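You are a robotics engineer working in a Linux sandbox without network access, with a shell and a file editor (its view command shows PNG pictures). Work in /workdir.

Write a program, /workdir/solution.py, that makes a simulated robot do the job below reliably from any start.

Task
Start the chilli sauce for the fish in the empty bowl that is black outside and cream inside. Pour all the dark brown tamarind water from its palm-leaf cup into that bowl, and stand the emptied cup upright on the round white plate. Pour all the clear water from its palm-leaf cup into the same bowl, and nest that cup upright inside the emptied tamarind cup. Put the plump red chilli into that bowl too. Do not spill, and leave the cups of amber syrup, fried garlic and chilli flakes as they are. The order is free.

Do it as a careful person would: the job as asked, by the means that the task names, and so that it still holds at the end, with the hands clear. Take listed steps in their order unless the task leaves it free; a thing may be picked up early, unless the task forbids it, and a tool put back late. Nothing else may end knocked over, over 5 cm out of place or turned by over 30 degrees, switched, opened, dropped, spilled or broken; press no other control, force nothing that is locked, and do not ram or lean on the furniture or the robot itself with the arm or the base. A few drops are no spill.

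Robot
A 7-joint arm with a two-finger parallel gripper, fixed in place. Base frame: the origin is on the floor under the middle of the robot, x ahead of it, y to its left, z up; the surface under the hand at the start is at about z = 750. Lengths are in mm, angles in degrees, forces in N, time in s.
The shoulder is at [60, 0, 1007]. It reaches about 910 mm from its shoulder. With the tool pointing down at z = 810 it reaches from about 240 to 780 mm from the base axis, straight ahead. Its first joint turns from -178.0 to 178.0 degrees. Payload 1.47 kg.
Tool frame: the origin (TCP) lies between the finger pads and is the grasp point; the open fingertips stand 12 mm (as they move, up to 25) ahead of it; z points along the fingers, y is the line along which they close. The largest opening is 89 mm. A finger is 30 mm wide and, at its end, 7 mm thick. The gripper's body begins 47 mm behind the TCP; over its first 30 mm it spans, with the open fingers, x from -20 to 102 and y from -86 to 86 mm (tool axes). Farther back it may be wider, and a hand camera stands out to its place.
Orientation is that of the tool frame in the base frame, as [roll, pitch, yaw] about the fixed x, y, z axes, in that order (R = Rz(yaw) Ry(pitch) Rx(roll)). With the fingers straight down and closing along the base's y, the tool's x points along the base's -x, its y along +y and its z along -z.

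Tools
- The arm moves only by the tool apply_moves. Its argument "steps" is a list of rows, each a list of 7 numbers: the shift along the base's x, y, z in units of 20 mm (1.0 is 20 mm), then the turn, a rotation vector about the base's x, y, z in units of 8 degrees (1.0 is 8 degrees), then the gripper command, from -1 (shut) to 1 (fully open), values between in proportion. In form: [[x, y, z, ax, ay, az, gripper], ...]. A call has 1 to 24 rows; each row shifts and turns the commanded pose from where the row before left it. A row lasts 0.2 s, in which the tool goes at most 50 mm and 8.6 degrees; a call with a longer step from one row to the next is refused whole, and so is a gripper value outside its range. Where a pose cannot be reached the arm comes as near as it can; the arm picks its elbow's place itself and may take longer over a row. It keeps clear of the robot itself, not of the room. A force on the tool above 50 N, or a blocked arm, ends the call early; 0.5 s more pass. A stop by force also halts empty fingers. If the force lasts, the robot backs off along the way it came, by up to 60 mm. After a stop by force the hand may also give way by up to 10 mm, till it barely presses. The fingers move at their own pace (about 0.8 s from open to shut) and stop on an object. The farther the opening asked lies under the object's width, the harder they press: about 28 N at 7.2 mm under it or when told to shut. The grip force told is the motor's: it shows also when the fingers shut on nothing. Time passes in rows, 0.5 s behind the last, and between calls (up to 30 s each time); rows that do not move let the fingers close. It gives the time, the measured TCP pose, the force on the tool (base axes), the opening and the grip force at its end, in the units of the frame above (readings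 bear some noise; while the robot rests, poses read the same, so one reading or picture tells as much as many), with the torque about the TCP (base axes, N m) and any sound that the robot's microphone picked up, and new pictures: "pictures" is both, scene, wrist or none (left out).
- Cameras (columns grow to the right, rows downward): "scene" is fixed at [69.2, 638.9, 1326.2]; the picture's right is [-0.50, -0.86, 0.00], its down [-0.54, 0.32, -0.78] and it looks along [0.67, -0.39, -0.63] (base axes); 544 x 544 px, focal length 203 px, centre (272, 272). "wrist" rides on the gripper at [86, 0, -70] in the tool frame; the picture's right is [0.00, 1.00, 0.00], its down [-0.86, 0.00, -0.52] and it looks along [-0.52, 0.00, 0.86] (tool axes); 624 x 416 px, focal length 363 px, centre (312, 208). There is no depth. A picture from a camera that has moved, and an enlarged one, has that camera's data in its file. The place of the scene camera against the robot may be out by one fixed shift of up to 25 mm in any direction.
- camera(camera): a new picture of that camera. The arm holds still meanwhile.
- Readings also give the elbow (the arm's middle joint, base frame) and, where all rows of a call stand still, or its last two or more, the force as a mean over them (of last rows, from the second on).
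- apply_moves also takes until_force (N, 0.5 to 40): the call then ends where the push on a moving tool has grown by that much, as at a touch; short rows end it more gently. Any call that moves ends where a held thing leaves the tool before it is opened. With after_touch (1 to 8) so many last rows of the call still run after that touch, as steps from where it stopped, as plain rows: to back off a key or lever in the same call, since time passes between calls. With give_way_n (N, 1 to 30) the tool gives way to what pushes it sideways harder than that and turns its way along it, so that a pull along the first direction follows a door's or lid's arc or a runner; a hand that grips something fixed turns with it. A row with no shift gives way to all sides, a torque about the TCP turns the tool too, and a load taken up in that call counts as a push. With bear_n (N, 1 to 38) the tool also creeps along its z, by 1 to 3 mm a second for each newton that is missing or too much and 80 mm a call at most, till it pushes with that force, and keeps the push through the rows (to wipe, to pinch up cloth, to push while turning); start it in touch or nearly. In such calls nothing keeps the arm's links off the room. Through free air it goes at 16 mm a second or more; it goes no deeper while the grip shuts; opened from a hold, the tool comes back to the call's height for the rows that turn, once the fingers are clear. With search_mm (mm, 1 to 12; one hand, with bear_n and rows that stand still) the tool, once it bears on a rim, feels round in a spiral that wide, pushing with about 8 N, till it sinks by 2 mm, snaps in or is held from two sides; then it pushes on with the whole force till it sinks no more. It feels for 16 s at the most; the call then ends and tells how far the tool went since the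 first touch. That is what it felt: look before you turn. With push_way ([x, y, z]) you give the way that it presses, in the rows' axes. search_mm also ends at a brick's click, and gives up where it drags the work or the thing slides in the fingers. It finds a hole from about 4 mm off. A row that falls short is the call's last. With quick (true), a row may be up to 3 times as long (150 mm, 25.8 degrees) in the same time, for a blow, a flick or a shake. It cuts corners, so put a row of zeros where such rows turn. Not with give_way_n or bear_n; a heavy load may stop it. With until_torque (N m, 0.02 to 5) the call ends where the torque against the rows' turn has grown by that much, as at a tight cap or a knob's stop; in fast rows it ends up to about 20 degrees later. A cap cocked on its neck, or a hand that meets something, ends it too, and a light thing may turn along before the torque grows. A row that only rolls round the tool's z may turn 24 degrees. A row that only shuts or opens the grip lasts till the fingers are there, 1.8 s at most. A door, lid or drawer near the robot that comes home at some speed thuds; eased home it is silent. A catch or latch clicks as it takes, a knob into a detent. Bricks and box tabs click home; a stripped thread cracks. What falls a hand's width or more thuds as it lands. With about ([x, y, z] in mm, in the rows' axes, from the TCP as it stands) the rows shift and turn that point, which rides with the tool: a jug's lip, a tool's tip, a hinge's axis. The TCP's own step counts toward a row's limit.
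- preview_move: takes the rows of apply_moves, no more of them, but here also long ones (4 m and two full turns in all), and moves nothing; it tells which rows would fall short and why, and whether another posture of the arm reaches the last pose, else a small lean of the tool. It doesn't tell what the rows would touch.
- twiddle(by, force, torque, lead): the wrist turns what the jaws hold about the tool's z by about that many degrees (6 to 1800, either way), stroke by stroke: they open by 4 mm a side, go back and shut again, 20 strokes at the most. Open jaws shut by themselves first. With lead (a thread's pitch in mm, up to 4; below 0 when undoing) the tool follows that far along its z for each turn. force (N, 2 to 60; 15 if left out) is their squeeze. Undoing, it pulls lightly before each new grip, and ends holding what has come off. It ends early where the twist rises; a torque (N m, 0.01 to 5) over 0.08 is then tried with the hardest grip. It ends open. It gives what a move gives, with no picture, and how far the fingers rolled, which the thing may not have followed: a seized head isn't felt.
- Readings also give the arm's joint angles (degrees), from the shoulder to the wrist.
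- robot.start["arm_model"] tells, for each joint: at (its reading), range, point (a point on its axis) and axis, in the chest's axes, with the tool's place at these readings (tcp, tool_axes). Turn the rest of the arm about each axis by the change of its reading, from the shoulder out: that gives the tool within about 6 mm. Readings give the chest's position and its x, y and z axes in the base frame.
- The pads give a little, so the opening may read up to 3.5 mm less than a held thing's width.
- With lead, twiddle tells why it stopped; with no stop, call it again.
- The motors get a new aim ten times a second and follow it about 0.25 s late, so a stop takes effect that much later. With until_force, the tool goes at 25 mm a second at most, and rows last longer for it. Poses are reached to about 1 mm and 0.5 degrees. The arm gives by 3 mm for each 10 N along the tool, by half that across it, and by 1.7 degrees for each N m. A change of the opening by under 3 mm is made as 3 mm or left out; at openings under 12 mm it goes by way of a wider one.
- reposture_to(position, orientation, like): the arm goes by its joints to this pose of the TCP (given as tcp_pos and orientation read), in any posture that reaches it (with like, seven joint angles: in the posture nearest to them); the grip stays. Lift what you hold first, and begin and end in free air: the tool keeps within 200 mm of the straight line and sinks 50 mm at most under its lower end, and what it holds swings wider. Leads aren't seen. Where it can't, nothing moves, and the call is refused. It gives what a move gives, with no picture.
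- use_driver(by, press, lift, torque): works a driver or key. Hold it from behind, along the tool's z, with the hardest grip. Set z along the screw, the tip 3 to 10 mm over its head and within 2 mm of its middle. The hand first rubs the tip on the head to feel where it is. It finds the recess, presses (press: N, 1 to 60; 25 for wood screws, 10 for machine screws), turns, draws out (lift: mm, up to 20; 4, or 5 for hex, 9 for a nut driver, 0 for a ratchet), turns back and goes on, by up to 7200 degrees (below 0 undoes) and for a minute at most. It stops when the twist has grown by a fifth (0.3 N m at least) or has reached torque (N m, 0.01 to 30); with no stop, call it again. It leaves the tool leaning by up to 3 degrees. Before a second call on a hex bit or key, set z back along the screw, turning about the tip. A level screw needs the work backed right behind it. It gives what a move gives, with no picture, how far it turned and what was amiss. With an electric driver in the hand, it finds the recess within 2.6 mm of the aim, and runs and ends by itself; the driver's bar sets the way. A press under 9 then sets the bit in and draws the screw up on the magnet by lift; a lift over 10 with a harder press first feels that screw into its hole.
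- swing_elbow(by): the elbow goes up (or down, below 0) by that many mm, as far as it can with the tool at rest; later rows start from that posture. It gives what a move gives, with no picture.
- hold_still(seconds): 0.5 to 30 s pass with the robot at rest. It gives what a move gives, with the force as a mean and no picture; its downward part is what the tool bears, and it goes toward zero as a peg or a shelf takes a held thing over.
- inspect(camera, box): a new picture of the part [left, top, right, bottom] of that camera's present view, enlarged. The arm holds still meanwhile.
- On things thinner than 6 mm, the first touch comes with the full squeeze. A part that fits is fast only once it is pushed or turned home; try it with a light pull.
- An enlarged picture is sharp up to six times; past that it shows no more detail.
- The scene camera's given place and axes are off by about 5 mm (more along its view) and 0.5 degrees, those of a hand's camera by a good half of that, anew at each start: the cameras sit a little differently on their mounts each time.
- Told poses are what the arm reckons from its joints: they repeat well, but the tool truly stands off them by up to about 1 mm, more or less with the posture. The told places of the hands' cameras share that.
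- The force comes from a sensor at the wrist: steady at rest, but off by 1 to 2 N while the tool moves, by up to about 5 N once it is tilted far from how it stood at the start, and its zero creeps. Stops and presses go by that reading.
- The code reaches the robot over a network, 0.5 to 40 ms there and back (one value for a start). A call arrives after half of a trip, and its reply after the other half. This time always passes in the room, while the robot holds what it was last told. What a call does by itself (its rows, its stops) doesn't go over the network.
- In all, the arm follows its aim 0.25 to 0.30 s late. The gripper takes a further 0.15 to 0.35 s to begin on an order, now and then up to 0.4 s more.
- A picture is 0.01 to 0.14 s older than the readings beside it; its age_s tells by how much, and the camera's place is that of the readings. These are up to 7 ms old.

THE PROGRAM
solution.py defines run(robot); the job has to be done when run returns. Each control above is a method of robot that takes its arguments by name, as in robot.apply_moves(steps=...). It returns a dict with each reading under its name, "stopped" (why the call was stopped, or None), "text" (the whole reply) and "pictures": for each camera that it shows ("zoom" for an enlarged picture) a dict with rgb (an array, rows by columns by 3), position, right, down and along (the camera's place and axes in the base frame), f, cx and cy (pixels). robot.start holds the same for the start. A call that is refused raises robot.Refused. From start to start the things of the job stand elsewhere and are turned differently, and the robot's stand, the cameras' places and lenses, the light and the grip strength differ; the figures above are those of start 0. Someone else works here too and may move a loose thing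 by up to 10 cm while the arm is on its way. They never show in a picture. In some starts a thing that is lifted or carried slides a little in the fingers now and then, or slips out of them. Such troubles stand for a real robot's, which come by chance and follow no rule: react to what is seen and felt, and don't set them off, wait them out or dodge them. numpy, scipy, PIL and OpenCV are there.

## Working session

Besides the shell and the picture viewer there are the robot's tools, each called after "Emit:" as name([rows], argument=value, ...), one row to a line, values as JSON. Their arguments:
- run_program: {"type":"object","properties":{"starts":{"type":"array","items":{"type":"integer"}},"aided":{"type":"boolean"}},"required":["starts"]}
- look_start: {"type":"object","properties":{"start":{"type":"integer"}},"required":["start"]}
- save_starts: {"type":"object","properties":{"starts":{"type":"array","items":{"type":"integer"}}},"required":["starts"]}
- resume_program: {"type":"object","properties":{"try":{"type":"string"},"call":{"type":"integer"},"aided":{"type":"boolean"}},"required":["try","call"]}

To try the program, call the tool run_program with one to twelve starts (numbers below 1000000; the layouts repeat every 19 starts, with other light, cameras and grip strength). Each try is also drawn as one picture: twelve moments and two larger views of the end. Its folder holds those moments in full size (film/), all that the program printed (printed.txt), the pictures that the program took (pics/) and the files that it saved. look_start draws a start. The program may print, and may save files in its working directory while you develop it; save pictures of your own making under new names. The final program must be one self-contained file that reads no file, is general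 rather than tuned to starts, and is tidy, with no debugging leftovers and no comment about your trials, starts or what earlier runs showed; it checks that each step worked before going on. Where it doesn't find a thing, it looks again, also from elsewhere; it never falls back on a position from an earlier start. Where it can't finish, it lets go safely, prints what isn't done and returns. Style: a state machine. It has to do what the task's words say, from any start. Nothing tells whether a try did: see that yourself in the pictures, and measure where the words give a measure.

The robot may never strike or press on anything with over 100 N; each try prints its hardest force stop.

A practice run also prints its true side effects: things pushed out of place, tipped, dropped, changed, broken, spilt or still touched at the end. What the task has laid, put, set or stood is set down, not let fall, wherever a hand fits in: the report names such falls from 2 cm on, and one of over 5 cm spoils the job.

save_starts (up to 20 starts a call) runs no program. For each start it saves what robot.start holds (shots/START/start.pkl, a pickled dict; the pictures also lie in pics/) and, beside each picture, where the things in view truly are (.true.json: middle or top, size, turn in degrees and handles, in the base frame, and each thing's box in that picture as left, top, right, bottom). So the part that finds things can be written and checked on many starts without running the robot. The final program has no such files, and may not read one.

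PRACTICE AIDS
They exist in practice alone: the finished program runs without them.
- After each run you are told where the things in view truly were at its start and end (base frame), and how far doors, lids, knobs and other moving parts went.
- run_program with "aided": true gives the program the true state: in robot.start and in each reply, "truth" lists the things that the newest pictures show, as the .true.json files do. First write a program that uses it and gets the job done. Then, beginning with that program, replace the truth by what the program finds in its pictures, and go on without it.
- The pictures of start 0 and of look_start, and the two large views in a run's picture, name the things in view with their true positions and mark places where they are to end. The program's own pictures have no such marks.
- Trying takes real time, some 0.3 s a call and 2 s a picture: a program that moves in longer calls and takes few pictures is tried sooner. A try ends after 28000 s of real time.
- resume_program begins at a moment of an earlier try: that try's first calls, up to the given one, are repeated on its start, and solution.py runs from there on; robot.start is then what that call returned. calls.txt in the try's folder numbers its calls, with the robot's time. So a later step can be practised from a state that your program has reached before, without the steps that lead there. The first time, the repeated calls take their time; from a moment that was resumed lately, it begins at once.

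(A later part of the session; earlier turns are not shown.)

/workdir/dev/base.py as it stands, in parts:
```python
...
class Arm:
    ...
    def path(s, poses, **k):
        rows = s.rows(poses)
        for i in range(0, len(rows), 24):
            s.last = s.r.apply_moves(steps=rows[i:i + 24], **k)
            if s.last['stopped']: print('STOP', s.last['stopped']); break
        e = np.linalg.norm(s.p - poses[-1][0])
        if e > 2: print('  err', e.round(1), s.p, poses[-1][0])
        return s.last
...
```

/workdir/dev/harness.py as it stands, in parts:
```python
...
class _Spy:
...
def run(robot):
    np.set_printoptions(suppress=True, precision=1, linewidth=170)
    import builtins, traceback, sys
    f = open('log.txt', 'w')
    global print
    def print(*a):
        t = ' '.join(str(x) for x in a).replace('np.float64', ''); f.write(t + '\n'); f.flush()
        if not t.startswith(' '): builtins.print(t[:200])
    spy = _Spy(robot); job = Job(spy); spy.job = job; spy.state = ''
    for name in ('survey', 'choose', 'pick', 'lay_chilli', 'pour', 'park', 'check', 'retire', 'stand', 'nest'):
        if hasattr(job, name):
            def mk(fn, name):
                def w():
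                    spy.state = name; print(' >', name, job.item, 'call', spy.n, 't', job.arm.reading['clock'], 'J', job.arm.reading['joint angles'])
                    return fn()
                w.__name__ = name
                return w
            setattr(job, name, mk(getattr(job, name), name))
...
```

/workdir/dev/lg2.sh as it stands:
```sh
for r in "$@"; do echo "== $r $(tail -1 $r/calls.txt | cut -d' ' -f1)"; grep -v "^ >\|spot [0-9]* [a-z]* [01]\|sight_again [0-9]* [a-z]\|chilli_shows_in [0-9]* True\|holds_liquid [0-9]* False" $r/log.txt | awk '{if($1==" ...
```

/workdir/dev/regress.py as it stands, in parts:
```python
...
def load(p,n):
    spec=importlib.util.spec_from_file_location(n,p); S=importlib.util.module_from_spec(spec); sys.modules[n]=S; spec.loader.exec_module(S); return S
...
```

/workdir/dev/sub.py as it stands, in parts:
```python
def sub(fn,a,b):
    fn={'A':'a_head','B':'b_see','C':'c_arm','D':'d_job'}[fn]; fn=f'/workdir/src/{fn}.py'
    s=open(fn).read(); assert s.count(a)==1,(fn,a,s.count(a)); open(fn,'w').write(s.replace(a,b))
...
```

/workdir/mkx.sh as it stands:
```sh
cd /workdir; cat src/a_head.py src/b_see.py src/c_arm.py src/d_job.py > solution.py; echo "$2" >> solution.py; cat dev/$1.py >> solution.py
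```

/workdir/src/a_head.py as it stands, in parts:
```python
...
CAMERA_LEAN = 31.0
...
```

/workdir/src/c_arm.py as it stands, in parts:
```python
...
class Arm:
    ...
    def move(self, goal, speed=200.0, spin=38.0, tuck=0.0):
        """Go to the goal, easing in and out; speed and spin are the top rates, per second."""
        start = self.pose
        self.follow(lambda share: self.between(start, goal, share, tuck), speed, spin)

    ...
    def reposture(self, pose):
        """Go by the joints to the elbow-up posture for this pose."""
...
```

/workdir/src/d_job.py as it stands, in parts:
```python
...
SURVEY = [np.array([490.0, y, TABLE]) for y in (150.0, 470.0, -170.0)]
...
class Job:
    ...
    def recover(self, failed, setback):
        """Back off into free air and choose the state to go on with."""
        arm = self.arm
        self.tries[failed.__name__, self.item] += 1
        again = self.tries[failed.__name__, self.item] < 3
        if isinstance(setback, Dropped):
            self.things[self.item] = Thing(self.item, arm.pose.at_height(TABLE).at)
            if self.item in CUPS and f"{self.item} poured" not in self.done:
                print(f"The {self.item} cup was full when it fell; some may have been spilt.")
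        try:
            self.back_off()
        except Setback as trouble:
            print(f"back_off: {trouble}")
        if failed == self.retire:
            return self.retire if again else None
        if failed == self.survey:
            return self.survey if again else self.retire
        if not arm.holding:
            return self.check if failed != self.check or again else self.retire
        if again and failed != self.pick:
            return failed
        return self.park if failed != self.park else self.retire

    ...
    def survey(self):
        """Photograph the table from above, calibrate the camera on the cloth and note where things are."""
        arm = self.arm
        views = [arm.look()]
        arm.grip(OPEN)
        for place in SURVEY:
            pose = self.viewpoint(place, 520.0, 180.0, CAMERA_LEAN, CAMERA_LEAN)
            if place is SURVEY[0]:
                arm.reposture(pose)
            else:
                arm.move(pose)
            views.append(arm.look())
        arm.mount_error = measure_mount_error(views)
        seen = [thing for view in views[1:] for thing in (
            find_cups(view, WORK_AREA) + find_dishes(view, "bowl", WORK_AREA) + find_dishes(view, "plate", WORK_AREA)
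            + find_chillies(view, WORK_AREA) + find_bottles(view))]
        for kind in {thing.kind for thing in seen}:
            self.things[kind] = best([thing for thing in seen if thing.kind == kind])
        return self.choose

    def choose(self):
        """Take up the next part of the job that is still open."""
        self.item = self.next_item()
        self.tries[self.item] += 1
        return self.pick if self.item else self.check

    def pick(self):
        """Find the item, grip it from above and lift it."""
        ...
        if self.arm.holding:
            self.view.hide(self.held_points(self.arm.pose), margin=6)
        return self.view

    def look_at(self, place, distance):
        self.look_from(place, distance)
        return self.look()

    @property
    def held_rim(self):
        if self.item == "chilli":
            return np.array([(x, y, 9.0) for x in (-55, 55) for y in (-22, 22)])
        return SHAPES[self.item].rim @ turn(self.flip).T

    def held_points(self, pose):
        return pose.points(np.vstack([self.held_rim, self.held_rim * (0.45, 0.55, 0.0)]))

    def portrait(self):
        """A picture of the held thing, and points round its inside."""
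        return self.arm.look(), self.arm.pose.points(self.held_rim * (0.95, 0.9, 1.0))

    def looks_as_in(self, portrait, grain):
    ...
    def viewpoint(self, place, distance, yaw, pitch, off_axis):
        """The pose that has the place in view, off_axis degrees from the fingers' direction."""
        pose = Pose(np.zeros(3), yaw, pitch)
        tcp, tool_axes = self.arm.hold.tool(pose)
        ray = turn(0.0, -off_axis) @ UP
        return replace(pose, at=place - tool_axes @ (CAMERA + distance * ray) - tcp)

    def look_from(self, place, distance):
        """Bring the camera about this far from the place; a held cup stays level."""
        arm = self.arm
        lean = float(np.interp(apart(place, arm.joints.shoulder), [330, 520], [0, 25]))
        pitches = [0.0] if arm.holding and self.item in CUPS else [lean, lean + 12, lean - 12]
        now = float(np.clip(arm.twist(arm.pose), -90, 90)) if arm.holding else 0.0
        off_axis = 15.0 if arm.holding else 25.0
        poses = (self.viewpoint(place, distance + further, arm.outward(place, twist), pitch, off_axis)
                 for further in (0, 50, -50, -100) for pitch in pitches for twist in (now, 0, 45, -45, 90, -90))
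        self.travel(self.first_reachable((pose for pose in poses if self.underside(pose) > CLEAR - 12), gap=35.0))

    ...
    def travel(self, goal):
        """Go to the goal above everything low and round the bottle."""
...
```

```bash
cd /workdir && cat runs/076_start2006/log.txt | grep -v "spot\|sight_again" | cut -c1-170; cat dev/sub.py; sed -n 180,215p runs/076_start2006/calls.txt | cut -c1-150
```

```text
 > survey None call 0 t 0.0 J [-84.1, -61.6, 39.8, 118.7, 37.2, 111.3, 132.9]
 > choose None call 8 t 11.8 J [21.1, -39.7, -35.2, 122.9, -17.1, 60.5, -9.0]
 > pick chilli call 8 t 11.8 J [21.1, -39.7, -35.2, 122.9, -17.1, 60.5, -9.0]
 > lay_chilli chilli call 32 t 47.1 J [14.1, -17.0, -45.7, 146.6, -16.5, 46.8, 10.6]
  chilli_shows_in 42 True
 > choose chilli call 42 t 63.7 J [47.3, -22.0, -14.6, 144.9, -6.3, 55.9, 4.9]
 > pick tamarind call 42 t 63.7 J [47.3, -22.0, -14.6, 144.9, -6.3, 55.9, 4.9]
 > pour tamarind call 55 t 81.7 J [36.8, 43.8, -8.3, 70.4, 6.2, 66.3, -28.5]
  holds_liquid 64 False
 > stand tamarind call 64 t 104.3 J [40.7, -15.8, -3.8, 152.6, -1.6, 43.3, -84.1]
  touch_down 72 0.9
  likeness 76 3:0.79
  gap_share 80 0.00 sup 0.97
 > choose tamarind call 80 t 129.4 J [61.3, 16.1, -9.4, 109.0, 4.5, 30.1, -2.7]
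 > pick water call 80 t 129.4 J [61.3, 16.1, -9.4, 109.0, 4.5, 30.1, -2.7]
 > pour water call 93 t 148.4 J [34.7, 22.7, -31.5, 107.9, 14.6, 53.6, -88.8]
  holds_liquid 102 False
 > park water call 102 t 170.6 J [56.2, -17.5, -20.6, 152.6, -8.7, 44.3, -78.6]
  touch_down 107 -0.4
  likeness 111 3:0.78
 > choose water call 113 t 190.2 J [68.0, 15.2, -19.3, 121.9, 7.6, 43.9, -5.6]
 > pick water call 113 t 190.2 J [68.0, 15.2, -19.3, 121.9, 7.6, 43.9, -5.6]
 > nest water call 126 t 206.1 J [69.5, 10.3, -21.2, 118.7, 5.0, 51.9, -4.4]
  likeness 131 1:0.68
  likeness 134 1:0.68
  touch_down 135 -0.1
  likeness 136 1:-1.00
 > park water call 136 t 221.4 J [69.6, 53.9, -28.2, 68.0, 25.2, 63.7, 78.8]
  touch_down 142 -0.2
  likeness 146 3:0.90
 > choose water call 148 t 244.1 J [76.5, 14.2, -28.2, 120.6, 9.4, 47.2, -7.0]
 > pick water call 148 t 244.1 J [76.5, 14.2, -28.2, 120.6, 9.4, 47.2, -7.0]
 > nest water call 160 t 258.4 J [78.1, 10.8, -29.8, 119.0, 6.8, 51.4, -5.0]
  likeness 165 1:-0.11
 > park water call 165 t 263.7 J [72.8, 53.5, -35.7, 63.9, 29.4, 71.2, 77.7]
  level_cup 172 roll -22
  touch_down 173 -4.0
  likeness 177 3:0.71
 > choose water call 179 t 288.1 J [105.6, 23.1, -50.1, 119.8, -6.6, 47.8, 12.5]
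 > pick water call 179 t 288.1 J [105.6, 23.1, -50.1, 119.8, -6.6, 47.8, 12.5]
 > nest water call 192 t 304.1 J [111.3, 20.9, -66.0, 118.3, 23.3, 55.3, -19.7]
  likeness 197 1:0.16
 > park water call 197 t 309.6 J [81.3, 61.5, -56.9, 62.6, 49.2, 78.4, 70.4]
  touch_down 203 -0.9
  likeness 207 3:0.82
 > choose water call 209 t 330.8 J [105.1, 24.4, -59.5, 119.0, 26.9, 51.8, -19.2]
 > pick water call 209 t 330.8 J [105.1, 24.4, -59.5, 119.0, 26.9, 51.8, -19.2]
 > nest water call 221 t 345.3 J [108.3, 21.2, -63.7, 117.1, 23.1, 55.6, -18.0]
  likeness 226 1:-0.08
 > park water call 226 t 350.6 J [82.3, 61.5, -57.8, 63.4, 49.3, 78.0, 70.2]
  touch_down 232 -1.1
  likeness 236 3:0.76
 > choose water call 238 t 371.8 J [104.9, 23.6, -59.3, 119.6, 26.7, 51.1, -19.1]
 > pick water call 238 t 371.8 J [104.9, 23.6, -59.3, 119.6, 26.7, 51.1, -19.1]
 > nest water call 250 t 386.7 J [160.7, -33.1, -102.7, 116.6, -37.5, 61.2, 25.6]
  # 251 out of reach, approached as far as the arm can: row 8 (row 8: joint 1 at its end (1 is at the shoulder); short by 15.0 mm and 7.0 degrees)
nest: the arm fell short of its goal
 > nest water call 253 t 391.8 J [175.3, -64.3, -92.9, 92.6, -64.3, 86.3, 76.8]
  # 254 out of reach, approached as far as the arm can: row 1 (row 1: joint 1 at its end (1 is at the shoulder); short by 3.0 mm and 1.0 degrees)
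nest: the arm fell short of its goal
 > nest water call 256 t 395.6 J [175.4, -63.1, -92.7, 91.7, -63.0, 86.7, 76.6]
  # 257 out of reach, approached as far as the arm can: row 1 (row 1: joint 1 at its end (1 is at the shoulder); short by 4.0 mm and 1.0 degrees)
nest: the arm fell short of its goal
 > park water call 259 t 399.4 J [175.5, -64.9, -89.8, 90.6, -64.8, 89.8, 77.4]
  touch_down 264 -0.1
  likeness 268 3:0.90
 > choose water call 270 t 417.0 J [159.5, -73.1, -85.1, 114.7, -72.5, 87.4, 45.0]
 > pick water call 270 t 417.0 J [159.5, -73.1, -85.1, 114.7, -72.5, 87.4, 45.0]
 > nest water call 282 t 431.2 J [159.3, -69.7, -82.6, 113.2, -68.7, 88.8, 44.5]
  # 283 out of reach, approached as far as the arm can: row 8 (row 8: joint 1 at its end (1 is at the shoulder); short by 15.0 mm and 7.0 degrees)
nest: the arm fell short of its goal
 > park water call 285 t 436.2 J [175.2, -63.8, -93.2, 92.7, -64.1, 85.9, 77.7]
  touch_down 290 -0.5
  likeness 294 3:0.84
 > choose water call 296 t 454.1 J [159.1, -69.8, -86.9, 115.1, -70.4, 84.4, 44.5]
 > pick water call 296 t 454.1 J [159.1, -69.8, -86.9, 115.1, -70.4, 84.4, 44.5]
 > nest water call 308 t 468.6 J [159.4, -68.0, -83.4, 112.9, -67.4, 87.6, 43.4]
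  # 309 out of reach, approached as far as the arm can: row 8 (row 8: joint 1 at its end (1 is at the shoulder); short by 14.0 mm and 7.0 degrees)
nest: the arm fell short of its goal
 > park water call 311 t 473.6 J [175.2, -64.2, -92.9, 92.8, -64.6, 86.0, 77.3]
  touch_down 316 0.3
  likeness 320 3:0.91
 > choose water call 322 t 491.2 J [159.4, -69.6, -86.8, 114.9, -70.5, 84.6, 44.1]
 > check None call 322 t 491.2 J [159.4, -69.6, -86.8, 114.9, -70.5, 84.6, 44.1]
  chilli_shows_in 324 True
  gap_share 326 0.00 sup 0.98
 > retire None call 326 t 496.3 J [168.8, -68.8, -84.4, 102.9, -84.7, 71.5, 42.9]
Not done: the water cup is not nested in the tamarind cup.
Not done: the water cup was not seen to come to rest upright.
def sub(fn,a,b):
    fn={'A':'a_head','B':'b_see','C':'c_arm','D':'d_job'}[fn]; fn=f'/workdir/src/{fn}.py'
    s=open(fn).read(); assert s.count(a)==1,(fn,a,s.count(a)); open(fn,'w').write(s.replace(a,b))
def cut(fn,a,b,new):
    fn={'A':'a_head','B':'b_see','C':'c_arm','D':'d_job'}[fn]; fn=f'/workdir/src/{fn}.py'
    s=open(fn).read(); assert s.count(a)==1,(fn,a,s.count(a)); i=s.index(a); j=s.index(b,i+1); open(fn,'w').write(s[:i]+new+s[j:])
180 288.9 s apply_moves
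181 290.3 s apply_moves
182 292.5 s apply_moves
183 292.5 s camera
184 294.8 s apply_moves
185 294.8 s camera
186 296.6 s apply_moves
187 296.6 s camera
188 298.8 s apply_moves
189 300.0 s apply_moves
190 301.4 s apply_moves
191 301.5 s camera
192 304.1 s apply_moves
193 307.9 s apply_moves
194 307.9 s camera
195 309.6 s apply_moves
196 309.6 s camera
197 309.7 s camera
198 311.3 s apply_moves
199 314.5 s apply_moves
200 314.6 s camera
201 318.3 s apply_moves
202 320.1 s apply_moves
203 325.3 s apply_moves
204 325.4 s camera
205 326.6 s apply_moves
206 327.8 s apply_moves
207 327.8 s camera
208 329.6 s apply_moves
209 330.8 s apply_moves
210 331.6 s apply_moves
211 333.5 s apply_moves
212 333.6 s camera
213 335.9 s apply_moves
214 336.0 s camera
215 337.8 s apply_moves
```

```bash
cd /workdir && cat > /tmp/jj.py <<'E'
import pickle,glob,numpy as np
for r in sorted(glob.glob('runs/07[3-6]_*')+glob.glob('runs/06[2-9]_*')):
    try: L=pickle.load(open(r+'/log.pkl','rb'))
    except Exception as e: continue
    J=np.array([l['reply']['joint angles'] for l in L if 'joint angles' in l['reply']])
    st=[(l['state'],l['item']) for l in L if 'joint angles' in l['reply']]
    if len(J)<50: continue
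    i=np.abs(J[12:,0]).argmax()+12; k=np.abs(J[12:,2]).argmax()+12
    print(r,len(L),'J1 %.0f'%J[i,0],st[i],'J3 %.0f'%J[k,2],st[k],'J2 there %.0f'%J[k,1], 'J5max %.0f J7max %.0f'%(np.abs(J[12:,4]).max(),np.abs(J[12:,6]).max()))
E
python3 /tmp/jj.py
```

```text
runs/062_start1 137 J1 60 ('stand', 'tamarind') J3 -106 ('pour', 'water') J2 there -67 J5max 30 J7max 116
runs/062_start11 151 J1 74 ('pick', 'water') J3 -51 ('pick', 'chilli') J2 there -3 J5max 66 J7max 168
runs/062_start16 139 J1 69 ('check', None) J3 -41 ('pick', 'chilli') J2 there 24 J5max 68 J7max 162
runs/062_start26 147 J1 103 ('pick', 'water') J3 -60 ('pick', 'water') J2 there -12 J5max 71 J7max 158
runs/062_start27 200 J1 156 ('park', 'water') J3 -131 ('park', 'water') J2 there -32 J5max 54 J7max 166
runs/062_start46 143 J1 85 ('stand', 'tamarind') J3 -107 ('pour', 'water') J2 there -81 J5max 49 J7max 167
runs/062_start7 138 J1 90 ('pick', 'water') J3 -52 ('pick', 'water') J2 there 8 J5max 70 J7max 157
runs/062_start8 142 J1 116 ('stand', 'tamarind') J3 -108 ('pour', 'water') J2 there -89 J5max 48 J7max 166
runs/068_start1 138 J1 63 ('stand', 'tamarind') J3 -106 ('pour', 'water') J2 there -72 J5max 30 J7max 113
runs/068_start20 393 J1 64 ('stand', 'tamarind') J3 -105 ('pour', 'tamarind') J2 there -70 J5max 30 J7max 113
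runs/068_start27 142 J1 136 ('pick', 'water') J3 -112 ('pick', 'water') J2 there 29 J5max 49 J7max 165
runs/068_start39 139 J1 63 ('stand', 'tamarind') J3 -106 ('pour', 'water') J2 there -71 J5max 31 J7max 114
runs/068_start58 139 J1 156 ('nest', 'water') J3 -160 ('check', None) J2 there 38 J5max 42 J7max 113
runs/068_start65 197 J1 161 ('nest', 'water') J3 -127 ('pick', 'water') J2 there 23 J5max 48 J7max 166
runs/068_start7 139 J1 92 ('pick', 'water') J3 -53 ('pick', 'water') J2 there 8 J5max 70 J7max 158
runs/068_start8 151 J1 97 ('stand', 'tamarind') J3 -107 ('pour', 'water') J2 there -85 J5max 50 J7max 162
runs/074_start1001 245 J1 57 ('pick', 'water') J3 -42 ('pick', 'chilli') J2 there 5 J5max 64 J7max 158
runs/074_start1009 151 J1 99 ('stand', 'tamarind') J3 -53 ('pick', 'water') J2 there 15 J5max 52 J7max 160
runs/074_start1050 181 J1 52 ('check', 'chilli') J3 30 ('nest', 'water') J2 there 31 J5max 60 J7max 159
runs/074_start1086 141 J1 55 ('nest', 'water') J3 -34 ('pour', 'tamarind') J2 there 28 J5max 63 J7max 162
runs/074_start1093 143 J1 73 ('pour', 'water') J3 -30 ('pick', 'chilli') J2 there -2 J5max 59 J7max 146
runs/074_start20 238 J1 64 ('stand', 'tamarind') J3 -106 ('pour', 'tamarind') J2 there -70 J5max 32 J7max 113
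runs/074_start26 178 J1 88 ('pick', 'water') J3 -53 ('pick', 'water') J2 there 8 J5max 70 J7max 158
runs/074_start65 146 J1 142 ('pick', 'water') J3 -112 ('pick', 'water') J2 there 13 J5max 57 J7max 166
runs/075_start1001 173 J1 60 ('park', 'water') J3 -45 ('pick', 'chilli') J2 there -14 J5max 64 J7max 158
runs/075_start1013 150 J1 100 ('stand', 'tamarind') J3 -72 ('pick', 'chilli') J2 there -3 J5max 54 J7max 161
runs/075_start1043 140 J1 57 ('stand', 'tamarind') J3 -47 ('pour', 'water') J2 there -8 J5max 68 J7max 161
runs/075_start1050 139 J1 42 ('stand', 'tamarind') J3 22 ('nest', 'water') J2 there 31 J5max 61 J7max 160
runs/075_start1066 141 J1 114 ('stand', 'tamarind') J3 -63 ('stand', 'tamarind') J2 there -1 J5max 52 J7max 160
runs/075_start1074 222 J1 116 ('check', 'water') J3 -60 ('check', 'water') J2 there -8 J5max 59 J7max 145
runs/075_start1078 159 J1 157 ('retire', 'water') J3 -126 ('retire', 'water') J2 there -37 J5max 53 J7max 158
runs/075_start20 152 J1 71 ('stand', 'tamarind') J3 -106 ('pour', 'tamarind') J2 there -74 J5max 34 J7max 109
runs/076_start1074 210 J1 74 ('pour', 'water') J3 -29 ('pick', 'chilli') J2 there -1 J5max 59 J7max 145
runs/076_start1078 208 J1 122 ('check', None) J3 -66 ('check', None) J2 there -18 J5max 53 J7max 158
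runs/076_start2000 177 J1 42 ('nest', 'water') J3 23 ('nest', 'water') J2 there 31 J5max 61 J7max 160
runs/076_start2001 234 J1 89 ('stand', 'tamarind') J3 -60 ('pick', 'chilli') J2 there 14 J5max 54 J7max 162
runs/076_start2002 173 J1 91 ('pick', 'water') J3 -52 ('pick', 'water') J2 there 8 J5max 70 J7max 158
runs/076_start2003 222 J1 72 ('stand', 'tamarind') J3 -106 ('pour', 'water') J2 there -74 J5max 33 J7max 109
runs/076_start2004 182 J1 76 ('nest', 'water') J3 -48 ('check', None) J2 there -26 J5max 68 J7max 158
runs/076_start2005 173 J1 72 ('pour', 'water') J3 -30 ('pick', 'chilli') J2 there -1 J5max 59 J7max 145
runs/076_start2006 328 J1 176 ('nest', 'water') J3 -119 ('pick', 'water') J2 there 21 J5max 85 J7max 167
runs/076_start2007 172 J1 70 ('pour', 'water') J3 -47 ('pick', 'chilli') J2 there 14 J5max 64 J7max 154
```

```bash
cd /workdir && cat > dev/sw.py <<'E'

def run(robot):
    r=robot.hold_still(seconds=0.5); print('before',r['joint angles'],r['elbow'],r['tcp_pos'],r['orientation'],r['clock'])
    for i in range(2):
        try:
            r=robot.swing_elbow(by=200); print('after',r['joint angles'],r['elbow'],r['tcp_pos'],r['orientation'],r['clock'],r['stopped']); print(r['text'][:300])
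        except robot.Refused as e: print('refused',e)
E
sh mkx.sh sw ""; python3 - <<'E'
import pickle
L=pickle.load(open('/workdir/runs/076_start2006/log.pkl','rb'))
for l in L[100:260]:
    if l['name']!='camera': print(l['n'],l['state'],l['reply'].get('joint angles'),l['reply'].get('elbow'),[round(v) for v in l['reply']['tcp_pos']])
E
```

```text
101 pour [56.2, -17.5, -20.6, 152.6, -8.7, 44.3, -78.6] [52.1, -44.2, 1301.1] [331, 198, 862]
103 park [62.7, 4.9, -14.6, 110.9, 1.3, 64.6, -87.1] [105.9, 61.0, 1294.9] [387, 370, 969]
105 park [70.1, 13.3, -21.4, 120.8, 7.0, 47.1, -5.0] [117.1, 101.1, 1281.1] [380, 375, 858]
106 park [68.1, 19.5, -19.1, 123.0, 10.5, 38.9, -7.6] [129.9, 128.1, 1267.0] [380, 374, 801]
107 park [67.0, 22.8, -17.7, 123.1, 12.2, 35.6, -8.8] [137.0, 141.1, 1258.0] [380, 374, 776]
109 park [67.0, 22.7, -17.7, 123.4, 12.2, 35.5, -8.8] [137.0, 140.1, 1257.9] [380, 373, 776]
110 park [67.0, 22.7, -17.7, 123.4, 12.2, 35.5, -8.8] [137.0, 140.1, 1257.9] [380, 373, 776]
112 park [68.0, 15.2, -19.3, 121.9, 7.6, 43.9, -5.6] [123.1, 109.0, 1277.1] [380, 374, 836]
113 park [68.0, 15.2, -19.3, 121.9, 7.6, 43.9, -5.6] [123.1, 109.0, 1277.1] [380, 374, 837]
114 pick [68.0, 15.2, -19.3, 121.9, 7.6, 43.9, -5.6] [123.1, 109.0, 1277.1] [380, 374, 836]
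115 pick [68.0, 14.7, -19.3, 121.5, 7.3, 44.7, -5.3] [122.2, 107.0, 1278.2] [381, 374, 842]
116 pick [67.6, -11.5, -18.5, 146.3, -8.8, 23.6, 6.7] [72.0, -15.0, 1304.0] [353, 344, 913]
118 pick [67.4, 13.8, -19.1, 121.0, 6.6, 46.1, -5.6] [121.1, 102.0, 1280.1] [383, 373, 851]
120 pick [70.6, 15.9, -21.9, 122.3, 8.3, 43.0, -6.5] [121.2, 112.7, 1276.1] [381, 373, 832]
122 pick [68.7, 20.5, -20.0, 122.7, 11.4, 38.7, -8.9] [130.9, 132.2, 1263.9] [383, 373, 797]
123 pick [68.7, 20.5, -20.0, 122.7, 11.4, 38.7, -8.9] [130.9, 132.2, 1263.9] [382, 373, 797]
124 pick [68.7, 20.5, -20.0, 122.7, 11.4, 38.7, -8.9] [130.9, 132.2, 1263.9] [382, 373, 797]
126 pick [69.5, 10.3, -21.2, 118.7, 5.0, 51.9, -4.4] [113.0, 87.1, 1287.0] [382, 373, 889]
127 nest [68.4, 49.6, -28.5, 62.3, 22.7, 73.2, 80.0] [177.0, 225.9, 1162.2] [470, 534, 883]
129 nest [69.0, 50.7, -28.1, 65.5, 23.0, 68.8, 80.1] [174.9, 229.9, 1157.1] [470, 534, 854]
132 nest [68.9, 53.0, -27.1, 67.5, 23.7, 64.5, 79.6] [176.9, 236.1, 1146.1] [470, 534, 817]
133 nest [69.7, 53.5, -28.4, 68.0, 25.1, 64.1, 78.8] [175.0, 238.0, 1144.0] [470, 533, 812]
135 nest [69.6, 53.9, -28.2, 68.0, 25.2, 63.7, 78.8] [175.1, 239.0, 1142.1] [471, 533, 808]
137 park [69.1, 49.6, -29.0, 63.7, 22.8, 71.7, 80.3] [174.1, 227.1, 1161.9] [470, 533, 877]
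138 park [85.7, 4.9, -36.4, 111.8, 3.5, 64.0, 88.2] [96.0, 65.1, 1294.9] [373, 380, 970]
140 park [79.0, 12.3, -30.9, 119.4, 8.5, 50.4, -6.0] [107.0, 99.1, 1283.9] [381, 374, 876]
141 park [76.6, 18.3, -28.1, 121.9, 13.0, 42.6, -9.5] [115.8, 126.9, 1271.0] [380, 375, 822]
142 park [75.2, 21.5, -26.3, 122.5, 15.3, 39.1, -11.1] [120.9, 140.0, 1262.1] [380, 375, 797]
144 park [75.2, 21.5, -26.3, 122.5, 15.3, 39.1, -11.1] [120.9, 140.0, 1262.1] [380, 375, 797]
145 park [75.2, 21.5, -26.3, 122.5, 15.3, 39.1, -11.1] [120.9, 140.0, 1262.1] [380, 375, 797]
147 park [76.5, 14.1, -28.2, 120.5, 9.3, 47.4, -6.9] [111.1, 106.9, 1280.1] [381, 375, 857]
148 park [76.5, 14.2, -28.2, 120.6, 9.4, 47.2, -7.0] [111.2, 108.0, 1280.0] [381, 375, 856]
149 pick [76.5, 14.2, -28.2, 120.6, 9.4, 47.2, -7.0] [111.2, 108.0, 1280.0] [381, 375, 856]
150 pick [75.8, -12.1, -26.9, 146.1, -13.1, 23.6, 9.8] [78.9, -21.0, 1303.0] [353, 345, 913]
152 pick [79.0, 15.3, -30.9, 120.6, 10.8, 47.0, -8.0] [109.9, 112.9, 1278.0] [382, 374, 851]
154 pick [78.3, 17.4, -29.8, 121.6, 12.4, 44.2, -8.9] [111.9, 122.9, 1273.0] [380, 374, 832]
156 pick [76.4, 21.5, -27.4, 123.0, 15.7, 38.4, -11.2] [118.8, 141.0, 1261.9] [381, 375, 796]
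157 pick [76.4, 21.5, -27.4, 123.0, 15.7, 38.4, -11.2] [118.8, 141.0, 1261.9] [381, 375, 796]
158 pick [76.5, 21.5, -27.4, 123.0, 15.6, 38.4, -11.1] [119.0, 141.0, 1263.0] [381, 375, 796]
160 pick [78.1, 10.8, -29.8, 119.0, 6.8, 51.4, -5.0] [105.9, 92.0, 1286.0] [381, 375, 889]
161 nest [72.7, 51.7, -36.7, 62.3, 28.8, 74.6, 77.5] [166.0, 234.9, 1156.0] [470, 532, 882]
163 nest [72.8, 53.5, -35.7, 63.9, 29.4, 71.2, 77.7] [166.1, 240.0, 1146.8] [470, 535, 853]
166 park [72.4, 52.2, -35.9, 62.0, 28.6, 74.0, 78.3] [167.0, 236.1, 1153.0] [470, 535, 876]
167 park [99.8, 7.0, -50.8, 111.1, 5.0, 64.6, 87.5] [88.0, 75.2, 1294.0] [372, 382, 970]
169 park [87.2, 13.7, -39.6, 119.5, 11.5, 50.4, -8.0] [99.1, 106.9, 1282.0] [381, 375, 876]
170 park [86.3, 20.2, -37.9, 122.4, 18.3, 42.4, -13.1] [101.0, 138.0, 1268.0] [380, 375, 821]
172 park [103.3, 27.0, -47.6, 120.8, -4.1, 43.5, 12.0] [59.8, 168.9, 1252.0] [376, 379, 820]
173 park [101.8, 31.0, -45.7, 121.4, -1.0, 39.6, 11.0] [60.0, 186.0, 1239.0] [375, 379, 791]
175 park [101.8, 31.0, -45.7, 121.4, -1.0, 39.6, 11.0] [60.0, 186.0, 1239.0] [375, 379, 791]
176 park [101.8, 31.0, -45.7, 121.4, -1.0, 39.6, 11.0] [60.0, 186.0, 1239.0] [375, 379, 791]
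178 park [105.6, 23.0, -50.2, 119.8, -6.7, 47.9, 12.5] [59.9, 150.9, 1264.0] [375, 379, 851]
179 park [105.6, 23.1, -50.1, 119.8, -6.6, 47.8, 12.5] [60.0, 151.1, 1263.1] [375, 379, 851]
180 pick [105.6, 23.0, -50.1, 119.8, -6.6, 47.9, 12.5] [60.0, 151.1, 1263.1] [375, 379, 851]
181 pick [106.2, 21.7, -50.7, 119.3, -7.6, 49.3, 12.8] [59.8, 145.0, 1267.1] [375, 379, 861]
182 pick [105.1, -18.9, -57.1, 144.5, -32.6, 27.8, 23.4] [119.9, -54.1, 1292.9] [354, 344, 914]
184 pick [107.1, 24.8, -61.2, 120.5, 28.6, 50.5, -23.4] [61.0, 153.1, 1262.0] [378, 374, 851]
186 pick [104.7, 26.7, -58.1, 121.2, 31.0, 48.2, -25.4] [63.8, 162.9, 1256.0] [377, 374, 831]
188 pick [100.4, 30.5, -52.8, 121.8, 35.5, 44.4, -27.9] [68.9, 181.0, 1242.9] [377, 374, 796]
189 pick [100.4, 30.9, -52.9, 121.2, 35.1, 45.1, -27.4] [68.9, 182.0, 1242.1] [377, 375, 796]
190 pick [100.4, 30.8, -52.9, 121.2, 35.1, 45.2, -27.4] [68.9, 182.0, 1242.1] [377, 375, 797]
192 pick [111.3, 20.9, -66.0, 118.3, 23.3, 55.3, -19.7] [60.1, 133.1, 1273.3] [377, 374, 889]
193 nest [80.5, 60.2, -58.1, 59.8, 48.4, 81.9, 70.7] [148.0, 256.9, 1129.1] [471, 533, 883]
195 nest [81.3, 61.5, -56.9, 62.6, 49.2, 78.4, 70.4] [144.0, 260.9, 1121.9] [470, 534, 854]
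198 park [80.7, 60.0, -57.1, 60.8, 47.9, 80.8, 71.2] [147.0, 257.1, 1129.0] [470, 534, 877]
199 park [124.8, 32.7, -88.8, 109.0, 34.5, 73.7, 65.7] [11.9, 161.0, 1253.0] [375, 380, 970]
201 park [108.7, 22.7, -63.8, 118.1, 25.0, 54.7, -17.9] [60.9, 142.9, 1268.0] [380, 374, 878]
202 park [102.2, 28.4, -55.8, 120.2, 31.9, 48.1, -22.2] [67.2, 170.9, 1250.9] [380, 376, 821]
203 park [100.1, 31.8, -53.0, 120.3, 35.9, 45.8, -24.8] [70.1, 185.9, 1239.0] [381, 376, 796]
205 park [100.0, 31.8, -53.0, 120.3, 35.9, 45.8, -25.0] [70.1, 185.9, 1239.0] [381, 376, 796]
206 park [100.0, 31.8, -53.0, 120.3, 35.9, 45.8, -25.0] [70.1, 185.9, 1239.0] [381, 376, 796]
208 park [105.2, 24.3, -59.7, 119.0, 26.8, 51.9, -19.2] [66.0, 152.0, 1262.9] [381, 376, 856]
209 park [105.1, 24.4, -59.5, 119.0, 26.9, 51.8, -19.2] [66.0, 152.0, 1262.9] [381, 376, 855]
210 pick [105.1, 24.4, -59.5, 119.0, 26.9, 51.8, -19.2] [66.0, 152.0, 1262.9] [381, 376, 855]
211 pick [169.5, 21.3, -118.6, 144.2, 37.7, 29.1, -27.3] [-12.9, 61.0, 1288.9] [354, 344, 913]
213 pick [105.6, 25.4, -60.4, 119.4, 28.8, 51.1, -21.9] [64.0, 155.9, 1259.9] [384, 374, 851]
215 pick [103.4, 27.3, -57.5, 120.3, 31.1, 48.6, -23.8] [66.1, 165.0, 1254.8] [382, 375, 831]
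217 pick [99.2, 31.0, -52.3, 120.7, 35.5, 44.8, -26.6] [71.8, 183.1, 1242.1] [383, 375, 797]
218 pick [99.3, 31.1, -52.4, 120.7, 35.6, 44.8, -26.2] [71.8, 183.1, 1241.0] [383, 375, 797]
219 pick [99.3, 31.0, -52.4, 120.7, 35.5, 44.9, -26.1] [71.8, 183.1, 1241.0] [383, 375, 797]
221 pick [108.3, 21.2, -63.7, 117.1, 23.1, 55.6, -18.0] [64.0, 136.1, 1272.0] [383, 376, 889]
222 nest [80.9, 59.3, -57.0, 60.9, 46.7, 80.6, 71.1] [145.9, 256.2, 1131.9] [471, 533, 883]
224 nest [82.3, 61.5, -57.8, 63.4, 49.3, 78.0, 70.2] [139.9, 262.8, 1122.0] [469, 534, 855]
227 park [81.7, 60.0, -58.1, 61.7, 48.0, 80.2, 71.0] [143.2, 257.9, 1129.0] [470, 534, 877]
228 park [125.7, 32.7, -89.3, 109.7, 34.5, 73.0, 66.2] [9.9, 160.1, 1253.1] [374, 380, 968]
230 park [109.0, 22.0, -63.7, 118.6, 24.6, 53.6, -17.1] [62.0, 139.7, 1269.8] [380, 376, 878]
231 park [101.9, 27.7, -55.4, 120.8, 31.6, 47.2, -22.3] [69.1, 168.2, 1253.1] [380, 375, 821]
232 park [99.6, 31.1, -52.5, 120.9, 35.9, 45.1, -25.1] [70.9, 183.1, 1241.0] [381, 375, 796]
234 park [99.6, 31.1, -52.5, 120.9, 36.0, 45.1, -25.1] [70.9, 183.1, 1241.0] [381, 375, 796]
235 park [99.6, 31.1, -52.5, 120.9, 36.0, 45.1, -25.1] [70.9, 183.1, 1241.0] [381, 375, 796]
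237 park [104.9, 23.6, -59.3, 119.6, 26.7, 51.1, -19.1] [67.1, 149.0, 1265.1] [380, 375, 856]
238 park [104.9, 23.6, -59.3, 119.6, 26.7, 51.1, -19.1] [67.1, 149.0, 1265.1] [380, 375, 856]
239 pick [104.9, 23.6, -59.3, 119.6, 26.7, 51.1, -19.1] [67.1, 149.0, 1265.1] [380, 375, 856]
240 pick [106.7, -19.8, -58.6, 144.7, -35.2, 28.0, 26.1] [124.1, -57.9, 1292.0] [353, 344, 913]
242 pick [171.1, -26.5, -117.6, 119.7, -30.5, 51.4, 20.5] [217.9, 21.8, 1258.0] [382, 374, 851]
244 pick [168.7, -32.9, -114.7, 119.8, -38.8, 51.9, 25.9] [243.0, 12.0, 1240.9] [382, 373, 832]
246 pick [169.8, -39.8, -116.1, 119.9, -47.5, 51.3, 31.4] [270.0, 10.1, 1216.9] [381, 373, 796]
247 pick [169.9, -39.9, -116.2, 119.7, -47.6, 51.3, 31.4] [270.9, 10.0, 1216.9] [382, 373, 796]
248 pick [169.9, -39.9, -116.2, 119.7, -47.6, 51.3, 31.4] [270.9, 10.0, 1216.9] [382, 373, 796]
250 pick [160.7, -33.1, -102.7, 116.6, -37.5, 61.2, 25.6] [236.9, -8.0, 1246.0] [382, 374, 888]
251 nest [175.2, -68.2, -90.7, 93.2, -68.2, 88.1, 77.9] [336.1, 29.9, 1115.1] [422, 446, 886]
252 nest [175.3, -66.4, -90.9, 92.7, -66.4, 88.0, 77.8] [331.9, 31.1, 1124.0] [422, 446, 896]
253 nest [175.3, -64.3, -92.9, 92.6, -64.3, 86.3, 76.8] [329.0, 31.2, 1131.9] [424, 446, 896]
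254 nest [175.3, -64.3, -92.9, 92.5, -64.2, 86.2, 77.1] [327.8, 30.9, 1131.8] [425, 445, 896]
255 nest [175.4, -65.1, -90.9, 91.7, -65.1, 88.5, 77.4] [330.1, 30.9, 1129.1] [425, 445, 906]
256 nest [175.4, -63.1, -92.7, 91.7, -63.0, 86.7, 76.6] [326.1, 31.0, 1137.9] [426, 445, 907]
257 nest [175.4, -63.1, -92.7, 91.8, -63.0, 86.7, 76.6] [326.1, 30.9, 1137.1] [425, 445, 907]
258 nest [175.4, -63.8, -90.8, 90.9, -63.7, 88.8, 76.7] [327.1, 31.1, 1136.0] [426, 444, 916]
259 nest [175.5, -64.9, -89.8, 90.6, -64.8, 89.8, 77.4] [329.1, 31.1, 1131.1] [427, 444, 917]
260 park [159.0, -60.7, -76.7, 107.6, -58.2, 92.7, 82.6] [310.9, -41.9, 1161.0] [371, 374, 969]
```

Emit:
resume_program(try="076_start2006", call=186)

```text
start 2006: the program ran to its end; ended at 300 s after 3 calls; force stops 0; side effects: none; picture: runs/077_start2006/film.png
truly, at the start (base frame, mm): tamarind cup middle [622.0, 344.0, 772.0], turned -124.0 degrees; cereal bowl middle [345.0, 179.0, 784.0], turned -176.0 degrees; side plate middle [473.0, 538.0, 760.0], turned 92.0 degrees; water cup middle [597.0, 61.0, 774.0], turned 86.0 degrees; plump red chilli middle [346.0, -114.0, 759.0], turned 15.0 degrees
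truly, at the end (base frame, mm): tamarind cup middle [472.0, 532.0, 778.0], turned -37.0 degrees; cereal bowl middle [345.0, 179.0, 784.0], turned -176.0 degrees; side plate middle [473.0, 538.0, 760.0], turned 92.0 degrees; water cup middle [377.0, 374.0, 774.0], turned 53.0 degrees; plump red chilli middle [348.0, 178.0, 772.0], turned 41.0 degrees; garlic cup middle [676.0, 470.0, 770.0], turned 28.0 degrees; fish sauce bottle middle [687.0, 621.0, 895.0], turned -90.0 degrees; cap middle [687.0, 621.0, 1034.0], turned -90.0 degrees; small banana leaf middle [822.0, 355.0, 771.0], its own corners [[765.0, 447.0, 775.0], [764.0, 270.0, 774.0], [878.0, 265.0, 770.0], [888.0, 441.0, 770.0]], 100% lying open
before [104.7, 26.6, -58.2, 121.2, 31.0, 48.2, -25.4] [64.1, 162.2, 1256.0] [377.3, 374.2, 831.6] [-179.9, -0.2, 53.2] 297.6
after [89.1, 19.3, -40.8, 122.0, 18.0, 44.5, -16.2] [96.0, 134.1, 1270.3] [377.2, 374.6, 831.3] [180.0, -0.1, 53.0] 298.8 None
clock: 298.8
tcp_pos: [377.2, 374.6, 831.3]
orientation: [180.0, -0.1, 53.0]
contact_force: [0.4, 0.4, 0.2]
ft_torque: [-0.06, 0.06, 0.01]
width: 88.8
grasp_force: 0.2
joint angles: [89.1, 19.3, -40.8, 122.0, 18.0, 44.5, -16.2]
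elbow: [96.0, 134.1, 1270.3]
out of reach, approached as far as the arm 
after [69.6, 15.6, -20.5, 122.4, 8.0, 43.1, -9.1] [121.0, 111.9, 1276.3] [377.4, 374.5, 832.1] [-179.9, -0.1, 53.0] 299.9 None
clock: 299.9
tcp_pos: [377.4, 374.5, 832.1]
orientation: [-179.9, -0.1, 53.0]
contact_force: [0.5, 0.3, -0.3]
ft_torque: [-0.04, 0.06, 0.01]
width: 88.8
grasp_force: 0.1
joint angles: [69.6, 15.6, -20.5, 122.4, 8.0, 43.1, -9.1]
elbow: [121.0, 111.9, 1276.3]
out of reach, approached as far as the arm
```

```bash
cd /workdir && python3 - <<'E'
import sys; sys.path.insert(0,'dev')
from sub import *
sub('C','''    @property
    def tool(self):''','''    @property
    def elbow_aside(self):
        return abs(self.reading["joint angles"][2]) > 40

    @property
    def tool(self):''')
sub('D','''            pose = self.viewpoint(place, 520.0, 180.0, CAMERA_LEAN, CAMERA_LEAN)
            if place is SURVEY[0]:
                arm.reposture(pose)
            else:
                arm.move(pose)
''','''            (arm.reposture if place is SURVEY[0] else arm.move)(self.overlook(place))
''')
sub('D','''        return self.pick if self.item else self.check

''','''        if self.item is None:
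            return self.check
        return self.raise_elbow if self.arm.elbow_aside else self.pick

    def raise_elbow(self):
        """The elbow wanders aside as the arm works; bring it back, high over the table, before a joint runs out."""
        self.travel(self.overlook(SURVEY[0]))
        self.arm.reposture(self.overlook(SURVEY[0]))
        return self.pick

''')
sub('D','''        if not arm.holding:
            return self.check if failed''','''        if failed == self.raise_elbow:
            return self.pick
        if not arm.holding:
            return self.check if failed''')
sub('D','''    def look_from(self, place, distance):''','''    def overlook(self, place):
        """The pose that looks straight down on the place from above the tallest thing."""
        return self.viewpoint(place, 520.0, 180.0, CAMERA_LEAN, CAMERA_LEAN)

    def look_from(self, place, distance):''')
E
sed -i "s/for name in ('survey', 'choose',/for name in ('survey', 'raise_elbow', 'choose',/" dev/harness.py
grep -h "> choose" runs/07[4-6]_*/log.txt runs/068*/log.txt | sed 's/.*J \[//' | awk -F, '{v=$3<0?-$3:$3; n++; if(v>40)a++; if(v>30)b++} END{print n,a,b}'
sh dev/lg2.sh runs/068_* runs/07[4-6]_* | cut -c1-330
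```

```text
221 21 84
== runs/068_start1 138
|td -0.3 3:0.94 g0.06 |td 0.1 3:0.91 1:0.54 1:0.52 |td 0.0 1:0.52 3:0.93 g0.54 g0.56 
== runs/068_start20 393
|td -0.5 3:0.96 [  spot 72 NONE tamarind] [stand: something is in the way of the load] [stand: something is in the way of the load] [stand: something is in the way of the load] |td -0.0 3:0.88 [  spot 128 NONE tamarind] [  spot 130 NONE tamarind] [  spot 132 NONE tamarind] [  spot 134 NONE tamarind] [  spot 138 NONE tamarind] [ 
== runs/068_start27 142
|td -0.4 3:0.97 g0.04 |td -0.1 3:0.89 1:0.67 1:0.67 |td 0.4 1:0.67 3:0.97 g0.51 g0.51 
== runs/068_start39 139
|td -0.4 3:0.96 g0.00 |td -0.1 3:0.89 1:0.55 1:0.56 |td 0.2 1:0.34 3:0.93 g0.50 g0.50 
== runs/068_start58 139
|td -0.4 3:0.95 g0.01 |td -0.1 3:0.93 1:0.61 1:0.61 |td -0.0 1:0.61 3:0.91 g0.50 g0.50 
== runs/068_start65 197
|td 0.4 3:0.84 g0.07 [  spot 74 NONE water] [  spot 76 NONE water] [  spot 80 NONE water] [  spot 84 NONE water] [pick: the water cannot be found] g0.06 [  spot 94 NONE water] r-13 |td 0.8 3:0.66 1:-0.06 |td -1.2 3:0.66 1:0.76 1:0.76 |td 0.0 1:0.76 3:0.97 g0.57 g0.57 
== runs/068_start7 139
|td -0.5 3:0.94 g0.00 |td 0.2 3:0.67 1:0.55 1:0.47 |td -0.1 1:0.56 3:0.91 g0.51 g0.50 
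== runs/068_start8 151
r-11 r-11 r-11 r-11 r-11 r-11 |td 0.8 3:0.89 g0.04 r22 |td 5.4 3:0.01 1:0.65 1:0.63 |td 0.1 1:0.63 3:0.97 g0.56 g0.54 
== runs/074_start1001 245
[  sight_again 15 GONE chilli] |td -0.2 3:0.76 g0.00 r-12 r-12 |td 0.2 3:0.69 1:0.07 r-12 |td -2.3 3:0.84 1:0.49 1:0.44 |td 0.7 1:0.10 |td 0.3 3:0.62 1:-0.05 |td -0.2 3:0.83 1:0.57 1:0.49 |td 0.4 1:0.51 3:0.92 g0.57 g0.56 
== runs/074_start1009 151
[  sight_again 16 GONE chilli] |td -0.2 3:0.92 g0.00 |td -0.1 3:0.87 1:0.67 1:0.69 |td 0.4 1:0.69 3:0.93 g0.36 g0.38 
== runs/074_start1050 181
[  sight_again 24 GONE chilli] [  sight_again 32 GONE chilli] [  sight_again 40 GONE chilli] [pick: the chilli does not stay in one place] [  chilli_shows_in 46 False] |td -0.6 3:0.93 g0.00 |td -0.1 3:0.77 1:0.52 1:0.35 |td 0.0 1:0.35 3:0.93 g0.61 g0.61 
== runs/074_start1086 141
|td -0.3 3:0.95 g0.00 |td 0.1 3:0.86 1:0.67 1:0.65 |td 0.1 1:0.66 3:0.96 g0.58 g0.58 
== runs/074_start1093 143
|td -0.4 3:0.94 g0.00 r-13 r-13 r-13 |td 1.2 3:0.22 1:0.67 1:0.71 |td 0.2 1:0.71 3:0.95 g0.61 g0.61 
== runs/074_start20 238
|td -0.3 3:0.96 [  spot 74 NONE tamarind] [  spot 79 NONE tamarind] [  spot 82 NONE tamarind] [  spot 84 NONE tamarind] [  spot 86 NONE tamarind] [  spot 88 NONE tamarind] [  spot 90 NONE tamarind] [  spot 92 NONE tamarind] [pick: the tamarind cannot be found] [  spot 102 NONE tamarind] [  spot 104 NONE tamarind] [  spot 106 NON
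== runs/074_start26 178
r-11 r-11 |td 1.3 3:0.87 g0.00 |td 3.0 3:0.71 r14 1:0.02 [  # 129 out of reach, approached as far as the arm can: row 3 (row 3: the arm is stretched] [park: the arm fell short of its goal] [  # 130 out of reach, approached as far as the arm can: row 4 (row 4: the arm is stretched] [back_off: the arm fell short of its goal] [  # 
== runs/074_start65 146
r-25 r-25 |td 8.1 3:0.35 g0.04 |td 0.1 3:0.79 1:0.74 1:0.72 |td 0.2 1:0.72 3:0.95 g0.54 g0.56 
== runs/075_start1001 173
|td -0.2 3:0.95 g0.00 r-14 |td 1.7 3:0.38 r11 r11 r11 1:0.03 r11 |td -1.2 3:0.80 1:0.63 1:0.63 |td 0.2 1:0.62 3:0.93 g0.54 g0.56 
== runs/075_start1013 150
[  sight_again 16 GONE chilli] |td -0.1 3:0.97 g0.06 |td -0.1 3:0.76 1:0.48 1:0.54 |td 0.1 1:0.38 3:0.94 g0.50 g0.51 
== runs/075_start1043 140
|td -0.2 3:0.95 g0.00 |td 0.3 3:0.77 1:0.60 1:0.62 |td -0.0 1:0.62 3:0.94 g0.57 g0.54 
== runs/075_start1050 139
|td -0.3 3:0.93 g0.00 |td -0.2 3:0.82 1:0.56 1:0.41 |td 0.3 1:0.41 3:0.93 g0.62 g0.62 
== runs/075_start1066 141
|td -0.3 3:0.91 g0.00 |td -0.5 3:0.85 1:0.70 1:0.70 |td 0.2 1:0.70 3:0.97 g0.53 g0.51 
== runs/075_start1074 222
|td 2.0 3:0.76 g0.00 |td 1.0 3:0.76 1:-0.06 |td 3.6 3:0.80 [  spot 145 NONE water] [  spot 147 NONE water] [  spot 149 NONE water] [  spot 151 NONE water] [  spot 153 NONE water] [  spot 155 NONE water] [pick: the water cannot be found] g0.00 [  spot 163 NONE water] [  spot 165 NONE water] [  spot 167 NONE water] [pick: the wate
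== runs/075_start1078 159
|td 0.3 3:0.79 g0.00 |td 1.7 3:0.77 1:0.30 [park: there is no free place on the table] [park: there is no free place on the table] [park: there is no free place on the table] [Not done: the water cup is not nested in the tamarind cup.] [Not done: the water cup was not seen to come to rest upright.] 
== runs/075_start20 152
[  spot 14 NONE chilli] |td -0.1 3:0.96 g0.00 |td -0.0 3:0.91 1:0.58 1:0.58 |td 0.1 1:0.57 3:0.89 g0.28 g0.29 
== runs/076_start1074 210
|td -0.2 3:0.95 g0.00 |td 2.4 3:0.81 1:0.70 1:0.70 |td 0.0 1:-1.00 |td -0.1 3:0.94 1:-0.08 r13 |td -3.5 3:0.92 1:0.33 1:0.33 |td -0.8 1:0.33 3:0.25 g0.62 g0.61 [Not done: the water cup was not seen to come to rest upright.] 
== runs/076_start1078 208
|td -0.9 3:0.82 g0.00 |td -0.6 3:0.80 1:0.73 1:0.73 |td 0.5 1:-1.00 |td 0.2 3:0.92 1:0.07 |td -0.4 3:0.86 1:0.75 1:0.73 |td 0.7 1:0.74 3:0.90 g0.33 g0.32 
== runs/076_start2000 177
|td -1.0 3:0.84 g0.00 r12 r12 |td 1.2 3:0.35 1:0.50 1:0.50 |td 0.0 1:-1.00 |td 0.1 3:0.86 1:0.48 1:0.47 |td 0.0 1:0.46 3:0.93 g0.58 g0.61 
== runs/076_start2001 234
|td -0.5 3:0.95 g0.06 |td 1.7 3:0.84 1:-0.05 |td -0.6 3:0.76 1:0.05 |td -0.3 3:0.83 1:-1.00 |td 0.2 3:0.87 1:0.56 1:0.55 |td -0.2 1:0.55 3:0.94 g0.51 g0.51 
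== runs/076_start2002 173
|td -0.3 3:0.93 g0.01 |td -0.0 3:0.66 1:0.43 1:0.35 |td 0.1 1:-1.00 |td 0.0 3:0.80 1:0.44 1:0.43 |td -0.4 1:0.42 3:0.91 g0.54 g0.54 
== runs/076_start2003 222
[  # 46 STOPPED stopped in row 10: the held thing left the tool; the commanded pose is now ] [pick: the thing slipped out of the fingers] [The tamarind cup was full when it fell; some may have been spilt.] |td 0.4 3:0.83 g0.00 |td -0.1 3:0.93 1:0.08 |td -0.9 3:0.87 1:0.65 1:-1.00 |td -0.2 3:0.94 1:0.68 1:0.69 |td 0.1 1:0.63 3:0.
== runs/076_start2004 182
|td -0.5 3:0.96 g0.00 |td -0.1 3:0.89 1:0.58 1:0.58 |td 0.3 1:-1.00 |td 0.2 3:0.92 1:0.58 1:0.57 |td -0.1 1:0.57 3:0.93 g0.51 g0.57 
== runs/076_start2005 173
|td -0.2 3:0.94 g0.00 |td 0.1 3:0.88 1:0.68 1:0.70 |td 0.2 1:-1.00 |td 0.0 3:0.92 1:0.66 1:0.69 |td 0.4 1:0.68 3:0.96 g0.56 g0.57 
== runs/076_start2006 328
[  sight_again 16 GONE chilli] |td 0.9 3:0.79 g0.00 |td -0.4 3:0.78 1:0.68 1:0.68 |td -0.1 1:-1.00 |td -0.2 3:0.90 1:-0.11 r-22 |td -4.0 3:0.71 1:0.16 |td -0.9 3:0.82 1:-0.08 |td -1.1 3:0.76 [  # 251 out of reach, approached as far as the arm can: row 8 (row 8: joint 1 at its end (] [nest: the arm fell short of its goal] [  # 25
== runs/076_start2007 172
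|td -0.3 3:0.96 g0.00 |td -0.1 3:0.72 1:0.65 1:0.65 |td -0.1 1:-1.00 |td -0.1 3:0.87 1:0.66 1:0.65 |td 0.6 1:0.65 3:0.92 g0.64 g0.65 
```

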